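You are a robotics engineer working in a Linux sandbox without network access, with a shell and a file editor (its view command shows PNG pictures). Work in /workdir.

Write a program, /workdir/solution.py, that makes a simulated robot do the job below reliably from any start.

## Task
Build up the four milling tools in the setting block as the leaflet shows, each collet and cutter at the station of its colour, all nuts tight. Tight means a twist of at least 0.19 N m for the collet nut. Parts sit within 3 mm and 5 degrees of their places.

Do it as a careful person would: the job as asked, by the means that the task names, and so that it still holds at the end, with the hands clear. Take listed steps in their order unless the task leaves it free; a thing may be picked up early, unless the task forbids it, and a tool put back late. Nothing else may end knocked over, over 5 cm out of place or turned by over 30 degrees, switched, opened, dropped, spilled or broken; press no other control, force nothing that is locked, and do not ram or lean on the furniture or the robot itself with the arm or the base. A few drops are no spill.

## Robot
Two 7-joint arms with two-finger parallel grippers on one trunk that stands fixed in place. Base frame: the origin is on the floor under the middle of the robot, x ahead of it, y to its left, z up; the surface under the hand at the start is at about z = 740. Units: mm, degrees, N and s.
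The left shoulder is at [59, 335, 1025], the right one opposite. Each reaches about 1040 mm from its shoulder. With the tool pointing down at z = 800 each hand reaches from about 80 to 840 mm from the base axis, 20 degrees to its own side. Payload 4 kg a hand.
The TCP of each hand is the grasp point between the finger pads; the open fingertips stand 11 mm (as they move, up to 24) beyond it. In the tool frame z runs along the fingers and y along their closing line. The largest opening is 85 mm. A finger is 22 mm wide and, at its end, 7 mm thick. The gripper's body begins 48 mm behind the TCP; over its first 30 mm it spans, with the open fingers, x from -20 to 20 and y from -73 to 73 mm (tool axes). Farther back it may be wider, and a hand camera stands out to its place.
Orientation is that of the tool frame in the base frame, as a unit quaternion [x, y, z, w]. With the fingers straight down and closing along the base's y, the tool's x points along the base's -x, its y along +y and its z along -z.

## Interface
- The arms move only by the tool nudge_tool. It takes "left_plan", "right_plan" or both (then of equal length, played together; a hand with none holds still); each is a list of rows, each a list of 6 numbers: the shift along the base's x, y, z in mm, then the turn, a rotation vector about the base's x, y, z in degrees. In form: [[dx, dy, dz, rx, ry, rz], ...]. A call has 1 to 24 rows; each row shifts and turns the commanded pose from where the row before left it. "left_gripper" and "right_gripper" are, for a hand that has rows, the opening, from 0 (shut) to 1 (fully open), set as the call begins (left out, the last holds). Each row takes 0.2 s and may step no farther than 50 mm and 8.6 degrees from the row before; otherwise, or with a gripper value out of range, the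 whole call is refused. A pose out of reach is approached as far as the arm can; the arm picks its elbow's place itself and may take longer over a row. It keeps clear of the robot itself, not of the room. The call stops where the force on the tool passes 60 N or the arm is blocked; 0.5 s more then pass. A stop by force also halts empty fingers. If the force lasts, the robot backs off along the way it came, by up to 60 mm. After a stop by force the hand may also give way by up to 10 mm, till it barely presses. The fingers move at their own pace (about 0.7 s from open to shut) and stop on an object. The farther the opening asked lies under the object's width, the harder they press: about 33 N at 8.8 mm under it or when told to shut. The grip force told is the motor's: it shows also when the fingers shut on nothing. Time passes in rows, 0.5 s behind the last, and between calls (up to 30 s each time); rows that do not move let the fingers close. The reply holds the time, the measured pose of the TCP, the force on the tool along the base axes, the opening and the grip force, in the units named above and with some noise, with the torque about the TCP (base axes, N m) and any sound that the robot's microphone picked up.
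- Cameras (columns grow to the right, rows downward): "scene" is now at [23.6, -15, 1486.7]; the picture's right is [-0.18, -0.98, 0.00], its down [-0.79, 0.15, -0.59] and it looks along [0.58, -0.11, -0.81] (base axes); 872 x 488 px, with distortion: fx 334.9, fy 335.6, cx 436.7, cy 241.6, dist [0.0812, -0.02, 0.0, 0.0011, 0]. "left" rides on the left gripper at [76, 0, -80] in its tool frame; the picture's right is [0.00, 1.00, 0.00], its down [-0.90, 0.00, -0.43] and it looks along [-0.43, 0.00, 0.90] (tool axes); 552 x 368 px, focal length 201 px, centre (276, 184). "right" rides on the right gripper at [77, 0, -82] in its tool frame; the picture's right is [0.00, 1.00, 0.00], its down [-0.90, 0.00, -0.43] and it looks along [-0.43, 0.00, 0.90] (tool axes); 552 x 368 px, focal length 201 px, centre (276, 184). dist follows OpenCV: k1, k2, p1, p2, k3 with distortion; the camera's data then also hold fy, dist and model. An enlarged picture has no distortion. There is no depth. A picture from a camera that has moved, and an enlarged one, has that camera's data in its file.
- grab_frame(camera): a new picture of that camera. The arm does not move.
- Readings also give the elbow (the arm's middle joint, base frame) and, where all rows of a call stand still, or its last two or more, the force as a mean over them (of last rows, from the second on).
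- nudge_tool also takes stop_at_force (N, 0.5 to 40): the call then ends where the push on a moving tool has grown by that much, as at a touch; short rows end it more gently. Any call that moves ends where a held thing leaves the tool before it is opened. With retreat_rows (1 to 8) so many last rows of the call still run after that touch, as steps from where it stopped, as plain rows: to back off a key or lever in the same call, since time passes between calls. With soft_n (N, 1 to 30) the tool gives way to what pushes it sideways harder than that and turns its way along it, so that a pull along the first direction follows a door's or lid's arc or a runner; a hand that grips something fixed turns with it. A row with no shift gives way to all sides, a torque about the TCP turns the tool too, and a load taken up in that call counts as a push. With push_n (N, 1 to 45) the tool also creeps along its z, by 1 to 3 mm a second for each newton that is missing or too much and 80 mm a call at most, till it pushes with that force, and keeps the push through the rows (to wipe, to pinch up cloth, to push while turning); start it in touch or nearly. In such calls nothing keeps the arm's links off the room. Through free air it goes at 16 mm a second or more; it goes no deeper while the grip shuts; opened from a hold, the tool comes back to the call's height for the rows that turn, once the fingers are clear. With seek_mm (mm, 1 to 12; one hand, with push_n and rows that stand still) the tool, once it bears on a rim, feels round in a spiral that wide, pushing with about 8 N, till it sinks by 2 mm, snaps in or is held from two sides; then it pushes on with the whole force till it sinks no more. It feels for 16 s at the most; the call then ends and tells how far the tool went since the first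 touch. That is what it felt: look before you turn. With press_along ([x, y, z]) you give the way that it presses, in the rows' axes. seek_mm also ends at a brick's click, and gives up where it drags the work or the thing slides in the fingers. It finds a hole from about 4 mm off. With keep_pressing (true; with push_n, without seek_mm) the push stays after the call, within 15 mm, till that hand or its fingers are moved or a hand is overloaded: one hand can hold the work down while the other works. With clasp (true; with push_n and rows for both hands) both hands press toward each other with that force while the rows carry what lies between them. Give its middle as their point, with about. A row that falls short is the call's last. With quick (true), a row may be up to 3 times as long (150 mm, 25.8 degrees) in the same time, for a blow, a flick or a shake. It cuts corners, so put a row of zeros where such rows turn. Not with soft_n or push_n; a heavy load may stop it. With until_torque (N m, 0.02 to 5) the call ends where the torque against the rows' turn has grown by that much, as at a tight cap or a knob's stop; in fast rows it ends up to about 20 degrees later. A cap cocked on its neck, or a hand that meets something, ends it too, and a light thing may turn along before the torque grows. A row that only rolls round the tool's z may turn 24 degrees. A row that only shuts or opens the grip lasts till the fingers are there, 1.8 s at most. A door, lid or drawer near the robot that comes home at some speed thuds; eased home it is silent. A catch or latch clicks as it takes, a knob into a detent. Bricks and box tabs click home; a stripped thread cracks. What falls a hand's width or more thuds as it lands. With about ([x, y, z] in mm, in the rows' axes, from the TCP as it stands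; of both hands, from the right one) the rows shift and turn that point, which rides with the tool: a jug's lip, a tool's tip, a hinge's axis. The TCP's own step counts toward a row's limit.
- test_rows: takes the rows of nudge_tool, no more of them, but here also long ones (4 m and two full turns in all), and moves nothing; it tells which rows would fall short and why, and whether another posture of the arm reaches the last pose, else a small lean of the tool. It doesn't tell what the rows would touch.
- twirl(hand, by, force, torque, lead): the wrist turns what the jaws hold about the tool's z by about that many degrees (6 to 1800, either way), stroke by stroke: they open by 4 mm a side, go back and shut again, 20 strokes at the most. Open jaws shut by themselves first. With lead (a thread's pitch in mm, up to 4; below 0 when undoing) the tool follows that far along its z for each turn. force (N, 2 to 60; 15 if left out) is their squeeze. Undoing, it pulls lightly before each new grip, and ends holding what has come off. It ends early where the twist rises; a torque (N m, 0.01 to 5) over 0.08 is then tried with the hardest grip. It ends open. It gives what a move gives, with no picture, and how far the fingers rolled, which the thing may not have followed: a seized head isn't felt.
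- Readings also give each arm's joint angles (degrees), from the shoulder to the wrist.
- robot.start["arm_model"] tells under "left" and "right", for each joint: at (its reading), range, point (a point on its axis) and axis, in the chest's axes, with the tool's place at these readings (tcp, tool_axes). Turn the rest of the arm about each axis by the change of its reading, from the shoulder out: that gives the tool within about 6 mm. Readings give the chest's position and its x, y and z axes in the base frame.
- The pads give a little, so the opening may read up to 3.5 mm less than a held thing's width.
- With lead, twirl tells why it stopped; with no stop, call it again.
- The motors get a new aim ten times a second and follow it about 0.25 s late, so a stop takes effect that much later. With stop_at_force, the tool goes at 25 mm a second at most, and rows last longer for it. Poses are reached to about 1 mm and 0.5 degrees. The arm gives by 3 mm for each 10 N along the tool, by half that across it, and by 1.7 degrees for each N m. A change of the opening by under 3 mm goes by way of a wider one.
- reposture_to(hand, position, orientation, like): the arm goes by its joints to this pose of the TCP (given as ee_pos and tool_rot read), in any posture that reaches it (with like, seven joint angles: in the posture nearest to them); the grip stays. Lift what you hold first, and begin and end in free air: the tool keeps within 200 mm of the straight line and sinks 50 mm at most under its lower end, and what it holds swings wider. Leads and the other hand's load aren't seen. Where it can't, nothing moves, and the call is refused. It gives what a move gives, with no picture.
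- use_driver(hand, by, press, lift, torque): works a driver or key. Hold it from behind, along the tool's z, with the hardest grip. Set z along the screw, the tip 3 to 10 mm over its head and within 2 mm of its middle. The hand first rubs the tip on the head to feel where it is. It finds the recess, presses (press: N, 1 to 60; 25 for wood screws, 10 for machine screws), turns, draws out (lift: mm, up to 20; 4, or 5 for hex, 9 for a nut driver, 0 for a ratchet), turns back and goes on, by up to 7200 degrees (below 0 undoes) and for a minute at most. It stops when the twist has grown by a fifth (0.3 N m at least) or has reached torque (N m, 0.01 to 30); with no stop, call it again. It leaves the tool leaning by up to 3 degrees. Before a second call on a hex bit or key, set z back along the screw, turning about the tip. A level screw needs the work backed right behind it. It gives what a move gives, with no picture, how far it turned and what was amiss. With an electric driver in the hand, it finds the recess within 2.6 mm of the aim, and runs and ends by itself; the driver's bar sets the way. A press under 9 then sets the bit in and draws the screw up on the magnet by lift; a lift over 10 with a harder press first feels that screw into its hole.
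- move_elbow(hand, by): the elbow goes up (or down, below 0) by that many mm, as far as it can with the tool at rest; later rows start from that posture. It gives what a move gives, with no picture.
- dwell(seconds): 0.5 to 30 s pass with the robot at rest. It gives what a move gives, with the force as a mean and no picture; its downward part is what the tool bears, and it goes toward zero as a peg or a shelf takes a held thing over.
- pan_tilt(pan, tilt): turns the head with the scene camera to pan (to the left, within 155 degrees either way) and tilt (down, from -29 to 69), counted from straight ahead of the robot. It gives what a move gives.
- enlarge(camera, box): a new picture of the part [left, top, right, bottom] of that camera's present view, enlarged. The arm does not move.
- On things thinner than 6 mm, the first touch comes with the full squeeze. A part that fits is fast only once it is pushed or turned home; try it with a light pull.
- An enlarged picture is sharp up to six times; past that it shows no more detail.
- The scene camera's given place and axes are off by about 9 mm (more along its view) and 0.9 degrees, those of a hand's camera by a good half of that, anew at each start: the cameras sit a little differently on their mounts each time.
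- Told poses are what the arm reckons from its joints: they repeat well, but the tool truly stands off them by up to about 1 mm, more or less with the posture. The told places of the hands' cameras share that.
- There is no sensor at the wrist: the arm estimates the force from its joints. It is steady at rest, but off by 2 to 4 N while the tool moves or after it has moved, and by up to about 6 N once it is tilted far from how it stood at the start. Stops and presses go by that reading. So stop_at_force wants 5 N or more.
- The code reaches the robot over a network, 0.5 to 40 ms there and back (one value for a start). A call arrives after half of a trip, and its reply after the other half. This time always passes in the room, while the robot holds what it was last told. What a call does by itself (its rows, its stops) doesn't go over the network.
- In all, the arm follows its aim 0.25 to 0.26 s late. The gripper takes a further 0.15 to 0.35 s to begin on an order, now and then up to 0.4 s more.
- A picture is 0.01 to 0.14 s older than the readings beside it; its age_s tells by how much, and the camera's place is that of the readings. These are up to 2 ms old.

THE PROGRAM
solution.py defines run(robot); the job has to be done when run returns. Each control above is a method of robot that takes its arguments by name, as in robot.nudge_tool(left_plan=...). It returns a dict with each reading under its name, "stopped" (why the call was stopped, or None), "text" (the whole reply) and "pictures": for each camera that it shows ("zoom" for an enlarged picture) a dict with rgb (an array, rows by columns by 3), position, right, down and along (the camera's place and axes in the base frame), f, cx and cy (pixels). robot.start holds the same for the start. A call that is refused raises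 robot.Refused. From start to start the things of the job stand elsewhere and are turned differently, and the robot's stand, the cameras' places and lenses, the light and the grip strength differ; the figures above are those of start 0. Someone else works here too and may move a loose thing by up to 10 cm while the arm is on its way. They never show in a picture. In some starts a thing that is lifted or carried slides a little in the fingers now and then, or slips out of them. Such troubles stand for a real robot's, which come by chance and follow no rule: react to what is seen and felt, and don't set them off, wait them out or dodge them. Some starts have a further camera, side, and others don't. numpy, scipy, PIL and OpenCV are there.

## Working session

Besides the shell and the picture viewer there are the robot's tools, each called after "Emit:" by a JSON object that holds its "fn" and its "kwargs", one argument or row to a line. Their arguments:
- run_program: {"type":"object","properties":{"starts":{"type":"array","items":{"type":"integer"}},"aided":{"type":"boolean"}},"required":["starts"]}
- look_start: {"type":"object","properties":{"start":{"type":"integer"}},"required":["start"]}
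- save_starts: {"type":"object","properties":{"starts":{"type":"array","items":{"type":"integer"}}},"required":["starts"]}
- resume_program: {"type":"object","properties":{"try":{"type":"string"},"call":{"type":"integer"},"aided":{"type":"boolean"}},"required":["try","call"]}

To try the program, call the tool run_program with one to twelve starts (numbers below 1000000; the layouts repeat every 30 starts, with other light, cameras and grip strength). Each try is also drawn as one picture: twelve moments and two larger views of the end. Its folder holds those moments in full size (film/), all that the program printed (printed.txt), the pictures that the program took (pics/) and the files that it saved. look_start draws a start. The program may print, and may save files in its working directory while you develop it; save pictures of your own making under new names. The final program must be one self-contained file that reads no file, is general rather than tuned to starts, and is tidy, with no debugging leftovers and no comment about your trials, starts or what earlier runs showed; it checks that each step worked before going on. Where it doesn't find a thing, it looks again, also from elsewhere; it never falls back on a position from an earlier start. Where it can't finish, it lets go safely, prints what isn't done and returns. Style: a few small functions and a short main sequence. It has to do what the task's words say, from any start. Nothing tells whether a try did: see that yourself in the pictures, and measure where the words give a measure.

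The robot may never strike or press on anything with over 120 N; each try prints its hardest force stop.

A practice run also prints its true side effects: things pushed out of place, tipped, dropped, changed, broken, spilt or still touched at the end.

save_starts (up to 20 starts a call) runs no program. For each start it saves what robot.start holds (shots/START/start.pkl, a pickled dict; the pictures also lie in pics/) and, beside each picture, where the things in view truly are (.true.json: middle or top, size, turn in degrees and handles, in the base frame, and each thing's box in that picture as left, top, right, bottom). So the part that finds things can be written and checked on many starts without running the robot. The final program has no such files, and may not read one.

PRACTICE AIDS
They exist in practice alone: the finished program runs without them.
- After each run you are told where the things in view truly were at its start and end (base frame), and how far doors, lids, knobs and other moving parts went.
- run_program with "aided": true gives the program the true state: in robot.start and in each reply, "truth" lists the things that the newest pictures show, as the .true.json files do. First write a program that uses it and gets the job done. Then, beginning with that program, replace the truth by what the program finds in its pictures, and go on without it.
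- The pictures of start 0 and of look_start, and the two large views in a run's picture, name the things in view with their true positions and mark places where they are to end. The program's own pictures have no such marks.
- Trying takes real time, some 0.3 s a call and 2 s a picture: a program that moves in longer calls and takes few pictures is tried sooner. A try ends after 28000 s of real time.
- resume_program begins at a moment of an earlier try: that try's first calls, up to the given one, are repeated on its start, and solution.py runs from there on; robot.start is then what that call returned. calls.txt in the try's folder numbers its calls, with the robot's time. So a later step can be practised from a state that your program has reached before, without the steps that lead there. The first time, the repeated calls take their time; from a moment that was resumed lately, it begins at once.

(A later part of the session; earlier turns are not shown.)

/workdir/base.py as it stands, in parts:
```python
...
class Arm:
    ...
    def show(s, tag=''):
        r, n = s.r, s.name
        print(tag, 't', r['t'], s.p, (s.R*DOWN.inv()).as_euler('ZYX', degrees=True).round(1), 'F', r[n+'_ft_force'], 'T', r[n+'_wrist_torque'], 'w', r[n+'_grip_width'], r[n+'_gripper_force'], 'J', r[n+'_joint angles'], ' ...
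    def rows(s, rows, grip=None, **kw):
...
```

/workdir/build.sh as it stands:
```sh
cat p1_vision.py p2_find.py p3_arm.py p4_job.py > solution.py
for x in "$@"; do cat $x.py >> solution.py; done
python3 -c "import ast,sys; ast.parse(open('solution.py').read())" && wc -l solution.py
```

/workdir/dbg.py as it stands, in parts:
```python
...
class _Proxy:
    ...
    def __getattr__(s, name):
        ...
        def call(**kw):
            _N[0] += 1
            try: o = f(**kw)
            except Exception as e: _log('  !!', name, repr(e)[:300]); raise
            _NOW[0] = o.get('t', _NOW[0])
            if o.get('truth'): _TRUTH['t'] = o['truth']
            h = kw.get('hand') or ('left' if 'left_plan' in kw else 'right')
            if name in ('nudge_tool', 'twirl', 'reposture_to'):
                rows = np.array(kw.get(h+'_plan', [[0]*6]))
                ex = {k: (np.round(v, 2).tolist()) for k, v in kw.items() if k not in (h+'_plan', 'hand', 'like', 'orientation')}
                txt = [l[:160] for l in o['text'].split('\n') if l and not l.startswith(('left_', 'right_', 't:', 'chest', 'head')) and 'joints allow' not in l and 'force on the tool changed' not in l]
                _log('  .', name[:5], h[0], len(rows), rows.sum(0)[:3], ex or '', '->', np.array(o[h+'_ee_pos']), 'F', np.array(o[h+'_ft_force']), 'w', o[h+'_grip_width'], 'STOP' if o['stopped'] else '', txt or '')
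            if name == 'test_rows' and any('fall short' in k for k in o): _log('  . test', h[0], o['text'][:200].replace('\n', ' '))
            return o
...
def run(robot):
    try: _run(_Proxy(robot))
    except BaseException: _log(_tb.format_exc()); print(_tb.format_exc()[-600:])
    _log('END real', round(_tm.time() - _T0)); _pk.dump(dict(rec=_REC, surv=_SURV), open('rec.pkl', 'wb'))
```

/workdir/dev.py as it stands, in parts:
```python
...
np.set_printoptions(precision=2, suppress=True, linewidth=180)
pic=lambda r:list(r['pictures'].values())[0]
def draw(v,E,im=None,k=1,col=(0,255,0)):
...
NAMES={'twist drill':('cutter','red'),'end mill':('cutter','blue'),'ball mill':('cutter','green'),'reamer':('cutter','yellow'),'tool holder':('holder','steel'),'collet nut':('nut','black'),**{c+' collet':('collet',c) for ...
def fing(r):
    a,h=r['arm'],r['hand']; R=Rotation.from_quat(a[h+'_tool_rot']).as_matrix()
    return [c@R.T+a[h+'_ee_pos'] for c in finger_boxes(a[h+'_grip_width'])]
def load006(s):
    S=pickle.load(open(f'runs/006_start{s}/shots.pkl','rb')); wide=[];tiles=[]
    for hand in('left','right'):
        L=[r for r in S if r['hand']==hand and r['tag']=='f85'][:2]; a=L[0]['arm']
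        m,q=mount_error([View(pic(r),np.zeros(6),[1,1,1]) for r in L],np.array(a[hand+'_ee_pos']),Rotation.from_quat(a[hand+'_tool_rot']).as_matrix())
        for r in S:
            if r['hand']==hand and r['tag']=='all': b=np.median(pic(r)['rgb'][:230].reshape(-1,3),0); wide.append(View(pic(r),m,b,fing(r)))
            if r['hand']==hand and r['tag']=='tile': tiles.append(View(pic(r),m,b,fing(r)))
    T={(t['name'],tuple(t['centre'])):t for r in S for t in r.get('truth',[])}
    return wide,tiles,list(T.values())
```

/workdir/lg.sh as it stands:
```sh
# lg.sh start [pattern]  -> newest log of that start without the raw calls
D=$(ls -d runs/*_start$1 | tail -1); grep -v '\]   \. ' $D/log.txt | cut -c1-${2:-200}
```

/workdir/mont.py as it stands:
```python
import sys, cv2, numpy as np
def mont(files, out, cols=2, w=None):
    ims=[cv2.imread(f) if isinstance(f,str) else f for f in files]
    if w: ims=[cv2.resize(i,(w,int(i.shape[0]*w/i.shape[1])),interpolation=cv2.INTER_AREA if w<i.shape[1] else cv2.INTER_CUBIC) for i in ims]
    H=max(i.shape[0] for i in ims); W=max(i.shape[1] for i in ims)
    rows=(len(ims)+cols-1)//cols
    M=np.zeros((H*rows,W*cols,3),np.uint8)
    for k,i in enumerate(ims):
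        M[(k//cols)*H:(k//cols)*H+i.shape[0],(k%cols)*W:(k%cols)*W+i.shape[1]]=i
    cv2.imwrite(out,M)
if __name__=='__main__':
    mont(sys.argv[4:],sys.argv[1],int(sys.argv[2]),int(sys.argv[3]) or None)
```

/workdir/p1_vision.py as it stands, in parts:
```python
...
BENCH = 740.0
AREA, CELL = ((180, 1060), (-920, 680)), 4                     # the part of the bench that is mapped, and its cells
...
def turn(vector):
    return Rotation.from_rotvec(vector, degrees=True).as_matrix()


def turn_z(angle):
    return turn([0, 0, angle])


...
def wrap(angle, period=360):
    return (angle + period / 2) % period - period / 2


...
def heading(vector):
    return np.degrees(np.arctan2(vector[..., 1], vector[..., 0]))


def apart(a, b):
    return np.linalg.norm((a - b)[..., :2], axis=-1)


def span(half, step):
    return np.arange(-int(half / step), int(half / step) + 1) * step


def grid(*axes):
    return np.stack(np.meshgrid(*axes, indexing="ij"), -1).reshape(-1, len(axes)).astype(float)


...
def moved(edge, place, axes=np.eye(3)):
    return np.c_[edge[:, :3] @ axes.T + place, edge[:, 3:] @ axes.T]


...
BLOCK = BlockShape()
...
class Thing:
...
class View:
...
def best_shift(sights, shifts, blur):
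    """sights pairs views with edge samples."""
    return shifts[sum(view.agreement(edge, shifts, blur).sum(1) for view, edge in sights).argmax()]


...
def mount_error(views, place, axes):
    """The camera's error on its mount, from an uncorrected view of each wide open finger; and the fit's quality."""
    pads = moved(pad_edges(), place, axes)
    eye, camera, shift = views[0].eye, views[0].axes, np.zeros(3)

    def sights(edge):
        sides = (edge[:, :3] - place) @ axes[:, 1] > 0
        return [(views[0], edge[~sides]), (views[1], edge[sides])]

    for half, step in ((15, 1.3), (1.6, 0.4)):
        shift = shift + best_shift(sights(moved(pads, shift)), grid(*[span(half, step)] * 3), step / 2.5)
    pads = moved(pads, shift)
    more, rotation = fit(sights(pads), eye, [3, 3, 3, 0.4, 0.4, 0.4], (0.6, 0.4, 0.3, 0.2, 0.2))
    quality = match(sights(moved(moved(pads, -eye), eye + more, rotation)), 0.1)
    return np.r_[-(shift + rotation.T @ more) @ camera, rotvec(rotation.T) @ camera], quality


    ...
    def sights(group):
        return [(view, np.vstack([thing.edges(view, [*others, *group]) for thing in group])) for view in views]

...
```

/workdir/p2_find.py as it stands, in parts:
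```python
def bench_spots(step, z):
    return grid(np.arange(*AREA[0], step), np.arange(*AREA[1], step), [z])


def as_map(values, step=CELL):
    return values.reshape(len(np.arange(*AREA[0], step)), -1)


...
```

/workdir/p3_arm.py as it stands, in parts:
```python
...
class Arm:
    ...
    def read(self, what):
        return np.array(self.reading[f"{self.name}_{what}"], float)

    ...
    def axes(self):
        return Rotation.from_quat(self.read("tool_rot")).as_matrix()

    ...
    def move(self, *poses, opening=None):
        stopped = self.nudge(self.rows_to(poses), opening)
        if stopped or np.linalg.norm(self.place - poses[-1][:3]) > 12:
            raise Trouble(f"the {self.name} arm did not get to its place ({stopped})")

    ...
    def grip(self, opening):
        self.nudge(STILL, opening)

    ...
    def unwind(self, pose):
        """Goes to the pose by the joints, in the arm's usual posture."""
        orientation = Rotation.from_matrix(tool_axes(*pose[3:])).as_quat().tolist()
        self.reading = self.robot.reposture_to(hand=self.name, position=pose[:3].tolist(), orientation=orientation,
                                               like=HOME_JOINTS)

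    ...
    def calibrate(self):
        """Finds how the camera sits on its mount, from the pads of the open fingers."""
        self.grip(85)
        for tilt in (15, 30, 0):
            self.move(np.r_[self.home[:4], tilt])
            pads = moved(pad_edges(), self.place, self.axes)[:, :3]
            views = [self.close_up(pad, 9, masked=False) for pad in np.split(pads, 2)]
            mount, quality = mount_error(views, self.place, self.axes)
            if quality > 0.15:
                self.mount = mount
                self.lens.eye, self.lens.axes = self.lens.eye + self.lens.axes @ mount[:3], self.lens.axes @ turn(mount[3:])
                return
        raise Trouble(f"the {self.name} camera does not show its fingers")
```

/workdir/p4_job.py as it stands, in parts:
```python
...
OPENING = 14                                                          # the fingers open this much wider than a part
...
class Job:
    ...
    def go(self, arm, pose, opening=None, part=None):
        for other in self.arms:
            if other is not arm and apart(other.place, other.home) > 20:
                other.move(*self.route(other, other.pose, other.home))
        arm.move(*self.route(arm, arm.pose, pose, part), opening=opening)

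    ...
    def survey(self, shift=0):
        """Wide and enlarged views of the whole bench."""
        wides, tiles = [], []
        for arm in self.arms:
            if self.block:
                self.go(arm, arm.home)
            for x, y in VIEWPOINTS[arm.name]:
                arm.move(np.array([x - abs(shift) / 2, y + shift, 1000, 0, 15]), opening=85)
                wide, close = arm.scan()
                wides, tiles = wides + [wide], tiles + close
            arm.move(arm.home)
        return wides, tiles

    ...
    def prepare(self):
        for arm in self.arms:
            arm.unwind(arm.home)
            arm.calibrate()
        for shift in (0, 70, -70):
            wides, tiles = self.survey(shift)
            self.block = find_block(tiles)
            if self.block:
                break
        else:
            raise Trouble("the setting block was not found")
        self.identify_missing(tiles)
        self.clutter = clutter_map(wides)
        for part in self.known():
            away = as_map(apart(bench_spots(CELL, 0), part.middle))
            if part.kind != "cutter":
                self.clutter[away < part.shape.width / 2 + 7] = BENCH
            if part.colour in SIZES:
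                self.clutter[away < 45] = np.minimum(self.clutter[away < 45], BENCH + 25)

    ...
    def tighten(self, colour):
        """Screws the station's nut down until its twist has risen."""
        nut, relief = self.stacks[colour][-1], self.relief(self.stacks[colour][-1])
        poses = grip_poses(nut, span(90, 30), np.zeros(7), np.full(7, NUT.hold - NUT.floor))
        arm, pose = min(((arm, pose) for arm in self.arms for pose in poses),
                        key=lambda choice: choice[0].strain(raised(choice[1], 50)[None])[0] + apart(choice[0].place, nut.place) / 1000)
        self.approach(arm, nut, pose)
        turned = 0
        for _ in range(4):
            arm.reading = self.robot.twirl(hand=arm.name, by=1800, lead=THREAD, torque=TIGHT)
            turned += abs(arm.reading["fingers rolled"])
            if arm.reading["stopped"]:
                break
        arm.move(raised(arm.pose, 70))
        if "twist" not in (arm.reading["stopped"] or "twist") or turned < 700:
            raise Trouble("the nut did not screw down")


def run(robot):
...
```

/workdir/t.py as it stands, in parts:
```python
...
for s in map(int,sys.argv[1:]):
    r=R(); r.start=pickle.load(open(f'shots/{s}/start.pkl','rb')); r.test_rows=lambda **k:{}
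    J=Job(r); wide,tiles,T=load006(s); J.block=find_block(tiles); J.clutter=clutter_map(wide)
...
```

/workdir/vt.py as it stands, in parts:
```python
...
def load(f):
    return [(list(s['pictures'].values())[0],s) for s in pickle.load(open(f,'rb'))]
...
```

Emit:
{"fn": "run_program", "kwargs": {
  "starts": [0],
  "aided": true
}}

```text
start 0: the program ran to its end; ended at 11 s after 11 calls; force stops 0; side effects: none; picture: runs/007_start0/film.png
truly, at the start (base frame, mm): tool holder middle [440.0, -25.0, 780.0], turned -12.0 degrees; red collet middle [500.0, -318.0, 758.0], turned 28.0 degrees; twist drill middle [744.0, -313.0, 786.0], turned -103.0 degrees; tool holder middle [786.0, -18.0, 780.0], turned 33.0 degrees; blue collet middle [526.0, -168.0, 758.0], turned 2.0 degrees; end mill middle [722.0, -410.0, 786.0], turned -103.0 degrees; tool holder middle [710.0, -148.0, 780.0], turned 56.0 degrees; green collet middle [456.0, -463.0, 758.0], turned -40.0 degrees; ball mill middle [755.0, -264.0, 786.0], turned -103.0 degrees; tool holder middle [778.0, 106.0, 780.0], turned -108.0 degrees; yellow collet middle [658.0, -371.0, 758.0], turned 157.0 degrees; reamer middle [733.0, -362.0, 786.0], turned -103.0 degrees; collet nut middle [580.0, 365.0, 753.0], turned 0.0 degrees; collet nut middle [552.0, 148.0, 753.0], turned 175.0 degrees; collet nut middle [476.0, 220.0, 753.0], turned -127.0 degrees; collet nut middle [421.0, 117.0, 753.0], turned -80.0 degrees
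truly, at the end (base frame, mm): tool holder middle [440.0, -25.0, 780.0], turned -12.0 degrees; red collet middle [500.0, -318.0, 758.0], turned 28.0 degrees; twist drill middle [744.0, -313.0, 786.0], turned -103.0 degrees; tool holder middle [786.0, -18.0, 780.0], turned 33.0 degrees; blue collet middle [526.0, -168.0, 758.0], turned 2.0 degrees; end mill middle [722.0, -410.0, 786.0], turned -103.0 degrees; tool holder middle [710.0, -148.0, 780.0], turned 56.0 degrees; green collet middle [456.0, -463.0, 758.0], turned -40.0 degrees; ball mill middle [755.0, -264.0, 786.0], turned -103.0 degrees; tool holder middle [778.0, 106.0, 780.0], turned -108.0 degrees; yellow collet middle [658.0, -371.0, 758.0], turned 157.0 degrees; reamer middle [733.0, -362.0, 786.0], turned -103.0 degrees; collet nut middle [580.0, 365.0, 753.0], turned 0.0 degrees; collet nut middle [552.0, 148.0, 753.0], turned 175.0 degrees; collet nut middle [476.0, 220.0, 753.0], turned -127.0 degrees; collet nut middle [421.0, 117.0, 753.0], turned -80.0 degrees
Nothing is built: the left camera does not show its fingers.
```

```bash
cd /workdir && cat runs/007_start0/log.txt | cut -c1-200; ls runs/007_start0/pics | head; python3 mont.py v/a.png 2 0 $(ls runs/007_start0/pics/*zoom*.png | head -2)
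```

```text
[1 6]   . repos l 1 [0 0 0] {'position': [400.0, 520.0, 1000.0]} -> [ 400.2  520.3 1000.3] F [ 1.  -0.8 -0.9] w 85.2  
[2 7]   . nudge l 1 [0. 0. 0.] {'left_gripper': 1.0} -> [ 400.2  520.1 1000.1] F [ 1.1 -0.5 -0.8] w 85.2  
[3 8]   . nudge l 2 [-0.2 -0.1 -0.1]  -> [ 400.2  520.1 1000.1] F [ 1.1 -0.6 -0.8] w 85.2  
[5 8] MOUNT [-15.92, -12.74, -18.51, 0.0, 0.0, 0.0] 0.0
[6 9]   . nudge l 4 [-0.2 -0.1 -0.1]  -> [ 399.1  520.  1000.4] F [-0.1  1.8 -2.1] w 85.2  
[8 9] MOUNT [-16.03, -17.04, -14.53, 0.0, 0.0, 0.0] 0.0
[9 11]   . nudge l 6 [ 0.9  0.  -0.4]  -> [400.8 520.3 999.7] F [-0.8  0.8  0.1] w 85.2  
[11 11] MOUNT [-15.9, -7.4, -21.23, 0.0, 0.0, 0.0] 0.0
[11 11] X prepare the left camera does not show its fingers
[11 11] END real 23
000_left.json
000_left.png
000_right.json
000_right.png
000_scene.json
000_scene.png
005_zoom.json
005_zoom.png
006_zoom.json
006_zoom.png
```

View /workdir/v/a.png

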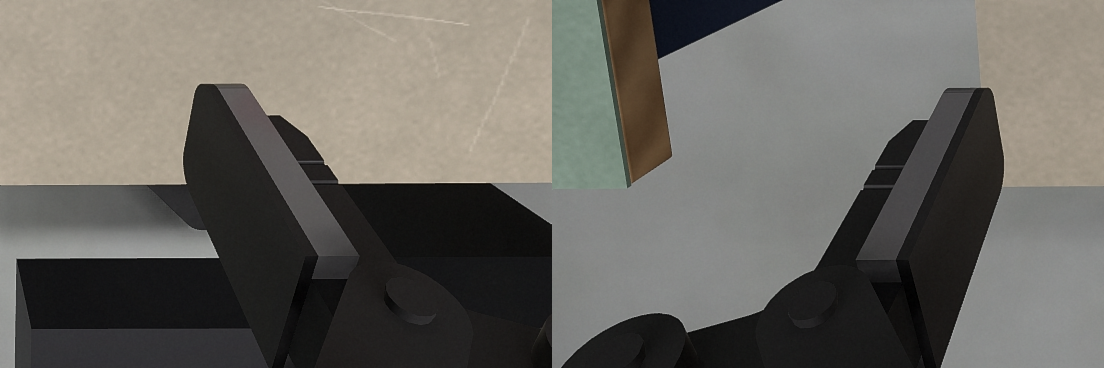

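```bash
cd /workdir && python3 - <<'E'
def edit(f,*pairs):
    s=open(f).read()
    for a,b in pairs:
        assert s.count(a)==1,(f,s.count(a),a); s=s.replace(a,b)
    open(f,'w').write(s)
edit('p1_vision.py',('''        sides = (edge[:, :3] - place) @ axes[:, 1] > 0
        return [(views[0], edge[~sides]), (views[1], edge[sides])]
''','''        return list(zip(views, np.split(edge, 2)))
'''))
edit('p3_arm.py',('''        self.grip(85)
        for tilt in (15, 30, 0):
            self.move(np.r_[self.home[:4], tilt])
''','''        for x in (550, 620, 480):
            self.move(np.array([x, 300 * self.side, 1000, 0, 25]), opening=85)
'''))
edit('p4_job.py',('''            arm.unwind(arm.home)
            arm.calibrate()
''','''            arm.unwind(np.array([450, 330 * arm.side, 1040, 0, 25]))
            arm.calibrate()
'''),('''            if self.block:
                self.go(arm, arm.home)
            for x''','''            if self.clutter is not None:
                self.go(arm, arm.home)
            for x'''))
edit('dev.py',("r['tag']=='f85'][:2];","r['tag']=='f85'][1::-1];"))
open('ed.py','w').write('''def edit(f,*pairs):
    s=open(f).read()
    for a,b in pairs:
        assert s.count(a)==1,(f,s.count(a),a); s=s.replace(a,b)
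    open(f,'w').write(s)
''')
E
bash build.sh dbg
```

```text
1187 solution.py
```

Emit:
{"fn": "run_program", "kwargs": {
  "starts": [0],
  "aided": true
}}

```text
start 0: the program ran to its end; ended at 72 s after 65 calls; force stops 0; side effects: none; picture: runs/008_start0/film.png
truly, at the start (base frame, mm): tool holder middle [440.0, -25.0, 780.0], turned -12.0 degrees; red collet middle [500.0, -318.0, 758.0], turned 28.0 degrees; twist drill middle [744.0, -313.0, 786.0], turned -103.0 degrees; tool holder middle [786.0, -18.0, 780.0], turned 33.0 degrees; blue collet middle [526.0, -168.0, 758.0], turned 2.0 degrees; end mill middle [722.0, -410.0, 786.0], turned -103.0 degrees; tool holder middle [710.0, -148.0, 780.0], turned 56.0 degrees; green collet middle [456.0, -463.0, 758.0], turned -40.0 degrees; ball mill middle [755.0, -264.0, 786.0], turned -103.0 degrees; tool holder middle [778.0, 106.0, 780.0], turned -108.0 degrees; yellow collet middle [658.0, -371.0, 758.0], turned 157.0 degrees; reamer middle [733.0, -362.0, 786.0], turned -103.0 degrees; collet nut middle [580.0, 365.0, 753.0], turned 0.0 degrees; collet nut middle [552.0, 148.0, 753.0], turned 175.0 degrees; collet nut middle [476.0, 220.0, 753.0], turned -127.0 degrees; collet nut middle [421.0, 117.0, 753.0], turned -80.0 degrees
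truly, at the end (base frame, mm): tool holder middle [440.0, -25.0, 780.0], turned -12.0 degrees; red collet middle [500.0, -318.0, 758.0], turned 28.0 degrees; twist drill middle [744.0, -313.0, 786.0], turned -103.0 degrees; tool holder middle [786.0, -18.0, 780.0], turned 33.0 degrees; blue collet middle [526.0, -168.0, 758.0], turned 2.0 degrees; end mill middle [722.0, -410.0, 786.0], turned -103.0 degrees; tool holder middle [710.0, -148.0, 780.0], turned 56.0 degrees; green collet middle [456.0, -463.0, 758.0], turned -40.0 degrees; ball mill middle [755.0, -264.0, 786.0], turned -103.0 degrees; tool holder middle [778.0, 106.0, 780.0], turned -108.0 degrees; yellow collet middle [658.0, -371.0, 758.0], turned 157.0 degrees; reamer middle [733.0, -362.0, 786.0], turned -103.0 degrees; collet nut middle [580.0, 365.0, 753.0], turned 0.0 degrees; collet nut middle [552.0, 148.0, 753.0], turned 175.0 degrees; collet nut middle [476.0, 220.0, 753.0], turned -127.0 degrees; collet nut middle [421.0, 117.0, 753.0], turned -80.0 degrees
line 961, in take
    pick = self.approach(arm, part, pick)
  File "solution.py", line 944, in approach
    self.go(arm, raised(pick, above), part.shape.width + OPENING)
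    ~~~~~~~^^^^^^^^^^^^^^^^^^^^^^^^^^^^^^^^^^^^^^^^^^^^^^^^^^^^^^
  File "solution.py", line 836, in go
    if other is not arm and apart(other.place, other.home) > 20:
                            ~~~~~^^^^^^^^^^^^^^^^^^^^^^^^^
  File "solution.py", line 59, in apart
    return np.linalg.norm((a - b)[..., :2], axis=-1)
                           ~~^~~
ValueError: operands could not be broadcast together with shapes (3,) (5,)
```

```bash
cd /workdir && bash lg.sh 0; python3 - <<'E'
from ed import edit
edit('p4_job.py',('apart(other.place, other.home)','apart(other.pose, other.home)'))
E
cat > mock.py <<'E'
# dry run of the control flow on a perfect kinematic robot (no vision)
exec(open('dev.py').read())
import json
s=int(sys.argv[1]); start=pickle.load(open(f'shots/{s}/start.pkl','rb'))
T=json.load(open(f'shots/{s}/pics/000_scene.true.json')); T=T if isinstance(T,list) else [v for v in T.values() if isinstance(v,list)][0]
class Mock:
    class Refused(Exception): pass
    def __init__(s): s.start=start; s.r={k:v for k,v in start.items() if k!='pictures'}; s.n=0; s.rows=0
    def out(s,**k): return {**s.r,'stopped':None,'text':'',**k}
    def j(s,h,R,p):
        az=heading(np.array(p)-[59,335 if h=='left' else -335,0]); s.r[h+'_joint angles']=[0]*6+[wrap((heading(R[:,1])+90-az)*(-1 if h=='left' else 1)-20)]
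        s.r[h+'_ee_pos']=list(p); s.r[h+'_tool_rot']=list(Rotation.from_matrix(R).as_quat())
    def nudge_tool(s,**k):
        h='left' if 'left_plan' in k else 'right'; p=np.array(s.r[h+'_ee_pos']); R=Rotation.from_quat(s.r[h+'_tool_rot']).as_matrix(); s.n+=1
        assert 1<=len(k[h+'_plan'])<=24; json.dumps(k)
        for r in k[h+'_plan']:
            assert np.linalg.norm(r[:3])<=50 and np.linalg.norm(r[3:])<=8.6,r
            p=p+r[:3]; R=turn(r[3:])@R; s.rows+=1
        s.j(h,R,p)
        if h+'_gripper' in k: s.r[h+'_grip_width']=85*k[h+'_gripper'] or s.r[h+'_grip_width']-OPENING-1
        return s.out()
    def reposture_to(s,hand,position,orientation,like): s.j(hand,Rotation.from_quat(orientation).as_matrix(),position); return s.out()
    def test_rows(s,**k): json.dumps(k); assert len(list(k.values())[0])<=24; return {}
    def enlarge(s,camera,box): return {'pictures':{'zoom':start['pictures'][camera]}}
    def twirl(s,**k): return s.out(**{'fingers rolled':1250,'stopped':'the twist at the wrist rose'})
mount_error=lambda *a:(np.zeros(6),1)
measure=lambda things,*a,**k:(things,1)
Thing.painted=lambda *a:1
find_block=lambda v:Thing('block','steel',BLOCK,np.array([630.,-100 if s==0 else -250,779]))
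clutter_map=lambda v:as_map(bench_spots(CELL,0)[:,0]*0+BENCH)
def search(views,rests,block):
    p=rests[0]; o=[]
    for t in T:
        if NAMES.get(t['name'])==(p.kind,p.colour) and bool(t['tilt'])==p.lies:
            A=turn_z(t['yaw']) if not t['tilt'] else turn_z(-85)@turn([0,84,0]); o.append((1,replace(p,axes=A,place=np.array(t['centre'])-A[:,2]*p.shape.height/2)))
    return o
_p=Job.plan
def plan(s,part,seat):
    o=_p(s,part,seat)
    if len(sys.argv)>2: print(part.kind,part.colour,o[0].name,o[1].round(),o[2].round(),'seat' if o[3] is seat else 'STAGE')
    return o
Job.plan=plan
m=Mock(); run(m); print(m.n,'calls',m.rows,'rows')
E
python3 mock.py 0 2>&1 | tail -20 & python3 mock.py 2 v 2>&1 | tail -30; wait
```

```text
[4 9] MOUNT [-4.52, -3.76, -15.44, 0.61, -0.53, 0.45] 0.86
[8 18] MOUNT [-1.07, 0.46, 4.8, 0.3, 0.06, 0.35] 0.88
[64 43]  S holder steel 1 1.15@441,-27 1.14@710,-148 1.07@788,-19 0.98@779,106 0.23@441,-1
[64 43]  S nut black 1 1.30@554,148 1.29@422,116 1.25@477,220 1.20@580,366 0.66@742,179
[64 43]  S collet red 1 1.12@500,-316 0.35@581,19
[64 43]  S collet blue 1 1.23@526,-168 0.31@585,-32
[64 43]  S collet green 1 1.10@456,-464 0.20@583,-124
[64 43]  S collet yellow 1 1.15@659,-370 0.14@571,-222
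[64 43]  S cutter red 1 0.90@745,-314 0.19@588,-21
[64 43]  S cutter blue 1 0.93@723,-412 0.38@582,-62
[64 43]  S cutter green 1 0.86@756,-262 0.31@591,-78
[64 43]  S cutter yellow 1 0.67@734,-363 0.25@654,-359
[64 43] BLOCK [630.  -99.8 779. ] 0.07683187051319043
[65 43] PLAN holder steel left [777.1 109.  813.8 -60.   24. ] [626.9  16.5 827.4 -37.8  24. ] seat
[65 43] Traceback (most recent call last):
  File "solution.py", line 1185, in run
    try: _run(_Proxy(robot))
         ~~~~^^^^^^^^^^^^^^^
  File "solution.py", line 1108, in run
    job.fit_part(kind, colour)
    ~~~~~~~~~~~~^^^^^^^^^^^^^^
  File "solution.py", line 1071, in fit_part
    if self.transfer(part, colour):
       ~~~~~~~~~~~~~^^^^^^^^^^^^^^
  File "solution.py", line 1169, in g
    try: o = f(s, *a, **k)
             ~^^^^^^^^^^^^
  File "solution.py", line 1046, in transfer
    self.take(arm, part, pick)
    ~~~~~~~~~^^^^^^^^^^^^^^^^^
  File "solution.py", line 961, in take
    pick = self.approach(arm, part, pick)
  File "solution.py", line 944, in approach
    self.go(arm, raised(pick, above), part.shape.width + OPENING)
    ~~~~~~~^^^^^^^^^^^^^^^^^^^^^^^^^^^^^^^^^^^^^^^^^^^^^^^^^^^^^^
  File "solution.py", line 836, in go
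    if other is not arm and apart(other.place, other.home) > 20:
                            ~~~~~^^^^^^^^^^^^^^^^^^^^^^^^^
  File "solution.py", line 59, in apart
    return np.linalg.norm((a - b)[..., :2], axis=-1)
                           ~~^~~
ValueError: operands could not be broadcast together with shapes (3,) (5,) 

[65 43] END real 165
195 calls 1249 rows
holder steel left [898. 147. 813. -20.  40.] [ 627. -131.  826.  -59.   40.] seat
holder steel left [859.  56. 813. -30.  40.] [ 626. -207.  826.  -52.   40.] seat
holder steel right [ 749. -120.  814.    0.   16.] [ 629. -290.  828.   77.   16.] seat
holder steel right [ 769. -285.  814.  -10.   16.] [ 628. -366.  828.   46.   16.] seat
collet red right [ 418. -543.  784.    0.    0.] [ 630. -136.  854.    0.    0.] seat
collet blue right [ 422. -383.  784.    0.    0.] [ 630. -212.  854.    0.    0.] seat
collet green right [ 576. -711.  766.   95.    0.] [ 438. -352.  767.    0.   -0.] STAGE
collet green left [ 420. -352.  765.    0.   56.] [ 477.  -34.  788. -140.  -28.] STAGE
collet green right [484. -28. 784.  60.   0.] [ 630. -288.  854.   60.    0.] seat
collet yellow right [ 512. -508.  784.    0.    0.] [ 630. -364.  854.    0.    0.] seat
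cutter red right [ 726. -509.  823.   20.    8.] [ 629. -136.  881.   20.    8.] seat
cutter blue right [ 667. -590.  823.   20.    8.] [ 629. -212.  881.   20.    8.] seat
cutter green right [ 753. -468.  823.   10.   16.] [ 627. -288.  881.   10.   16.] seat
cutter yellow right [ 697. -549.  823.   10.    8.] [ 629. -364.  881.   10.    8.] seat
nut black left [594. 232. 768. -40.  16.] [ 627. -133.  858.  -40.   16.] seat
nut black right [384. -20. 766.  20.   0.] [ 630. -212.  856.    0.    0.] seat
nut black right [ 440. -120.  766.    0.    0.] [ 630. -288.  856.    0.    0.] seat
nut black right [ 520. -195.  767.   50.    8.] [ 628. -364.  857.    0.    8.] seat
216 calls 1508 rows
```

```bash
cd /workdir && python3 - <<'E'
from ed import edit
edit('p1_vision.py',('''    for half, step in ((15, 1.3), (1.6, 0.4)):
        shift = shift + best_shift(sights(moved(pads, shift)), grid(*[span(half, step)] * 3), step / 2.5)
''','''    for halves, step in (((16, 16, 28), 1.3), ((1.6, 1.6, 2.8), 0.4)):
        shifts = grid(*[span(half, step) for half in halves]) @ camera.T
        shift = shift + best_shift(sights(moved(pads, shift)), shifts, step / 2.5)
'''))
edit('dbg.py',("print(_tb.format_exc()[-600:])","print('CRASH')"))
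E
bash build.sh dbg
```

```text
1188 solution.py
```

Emit:
{"fn": "run_program", "kwargs": {
  "starts": [0],
  "aided": true
}}

```text
start 0: the program ran to its end; ended at 1196 s after 682 calls; force stops 0; side effects: none; picture: runs/009_start0/film.png
truly, at the start (base frame, mm): tool holder middle [440.0, -25.0, 780.0], turned -12.0 degrees; red collet middle [500.0, -318.0, 758.0], turned 28.0 degrees; twist drill middle [744.0, -313.0, 786.0], turned -103.0 degrees; tool holder middle [786.0, -18.0, 780.0], turned 33.0 degrees; blue collet middle [526.0, -168.0, 758.0], turned 2.0 degrees; end mill middle [722.0, -410.0, 786.0], turned -103.0 degrees; tool holder middle [710.0, -148.0, 780.0], turned 56.0 degrees; green collet middle [456.0, -463.0, 758.0], turned -40.0 degrees; ball mill middle [755.0, -264.0, 786.0], turned -103.0 degrees; tool holder middle [778.0, 106.0, 780.0], turned -108.0 degrees; yellow collet middle [658.0, -371.0, 758.0], turned 157.0 degrees; reamer middle [733.0, -362.0, 786.0], turned -103.0 degrees; collet nut middle [580.0, 365.0, 753.0], turned 0.0 degrees; collet nut middle [552.0, 148.0, 753.0], turned 175.0 degrees; collet nut middle [476.0, 220.0, 753.0], turned -127.0 degrees; collet nut middle [421.0, 117.0, 753.0], turned -80.0 degrees
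truly, at the end (base frame, mm): tool holder middle [630.0, -138.0, 793.0], turned -91.0 degrees; red collet middle [630.0, 13.0, 828.0], turned 18.0 degrees; twist drill middle [630.0, 13.0, 844.0], turned -102.0 degrees; tool holder middle [630.0, -62.0, 793.0], turned 88.0 degrees; blue collet middle [630.0, -61.0, 828.0], turned -5.0 degrees; end mill middle [630.0, -61.0, 844.0], turned -103.0 degrees; tool holder middle [630.0, -214.0, 793.0], turned 90.0 degrees; ball mill middle [630.0, -138.0, 844.0], turned -102.0 degrees; tool holder middle [630.0, 14.0, 793.0], turned -92.0 degrees; yellow collet middle [630.0, -214.0, 828.0], turned -126.0 degrees; reamer middle [630.0, -214.0, 844.0], turned -105.0 degrees; collet nut middle [630.0, 14.0, 838.0], turned 176.0 degrees; collet nut middle [630.0, -138.0, 838.0], turned -71.0 degrees; collet nut middle [630.0, -62.0, 838.0], turned 10.0 degrees; collet nut middle [630.0, -214.0, 838.0], turned 98.0 degrees; collet rack middle [620.0, -397.0, 748.0], turned -93.0 degrees
```

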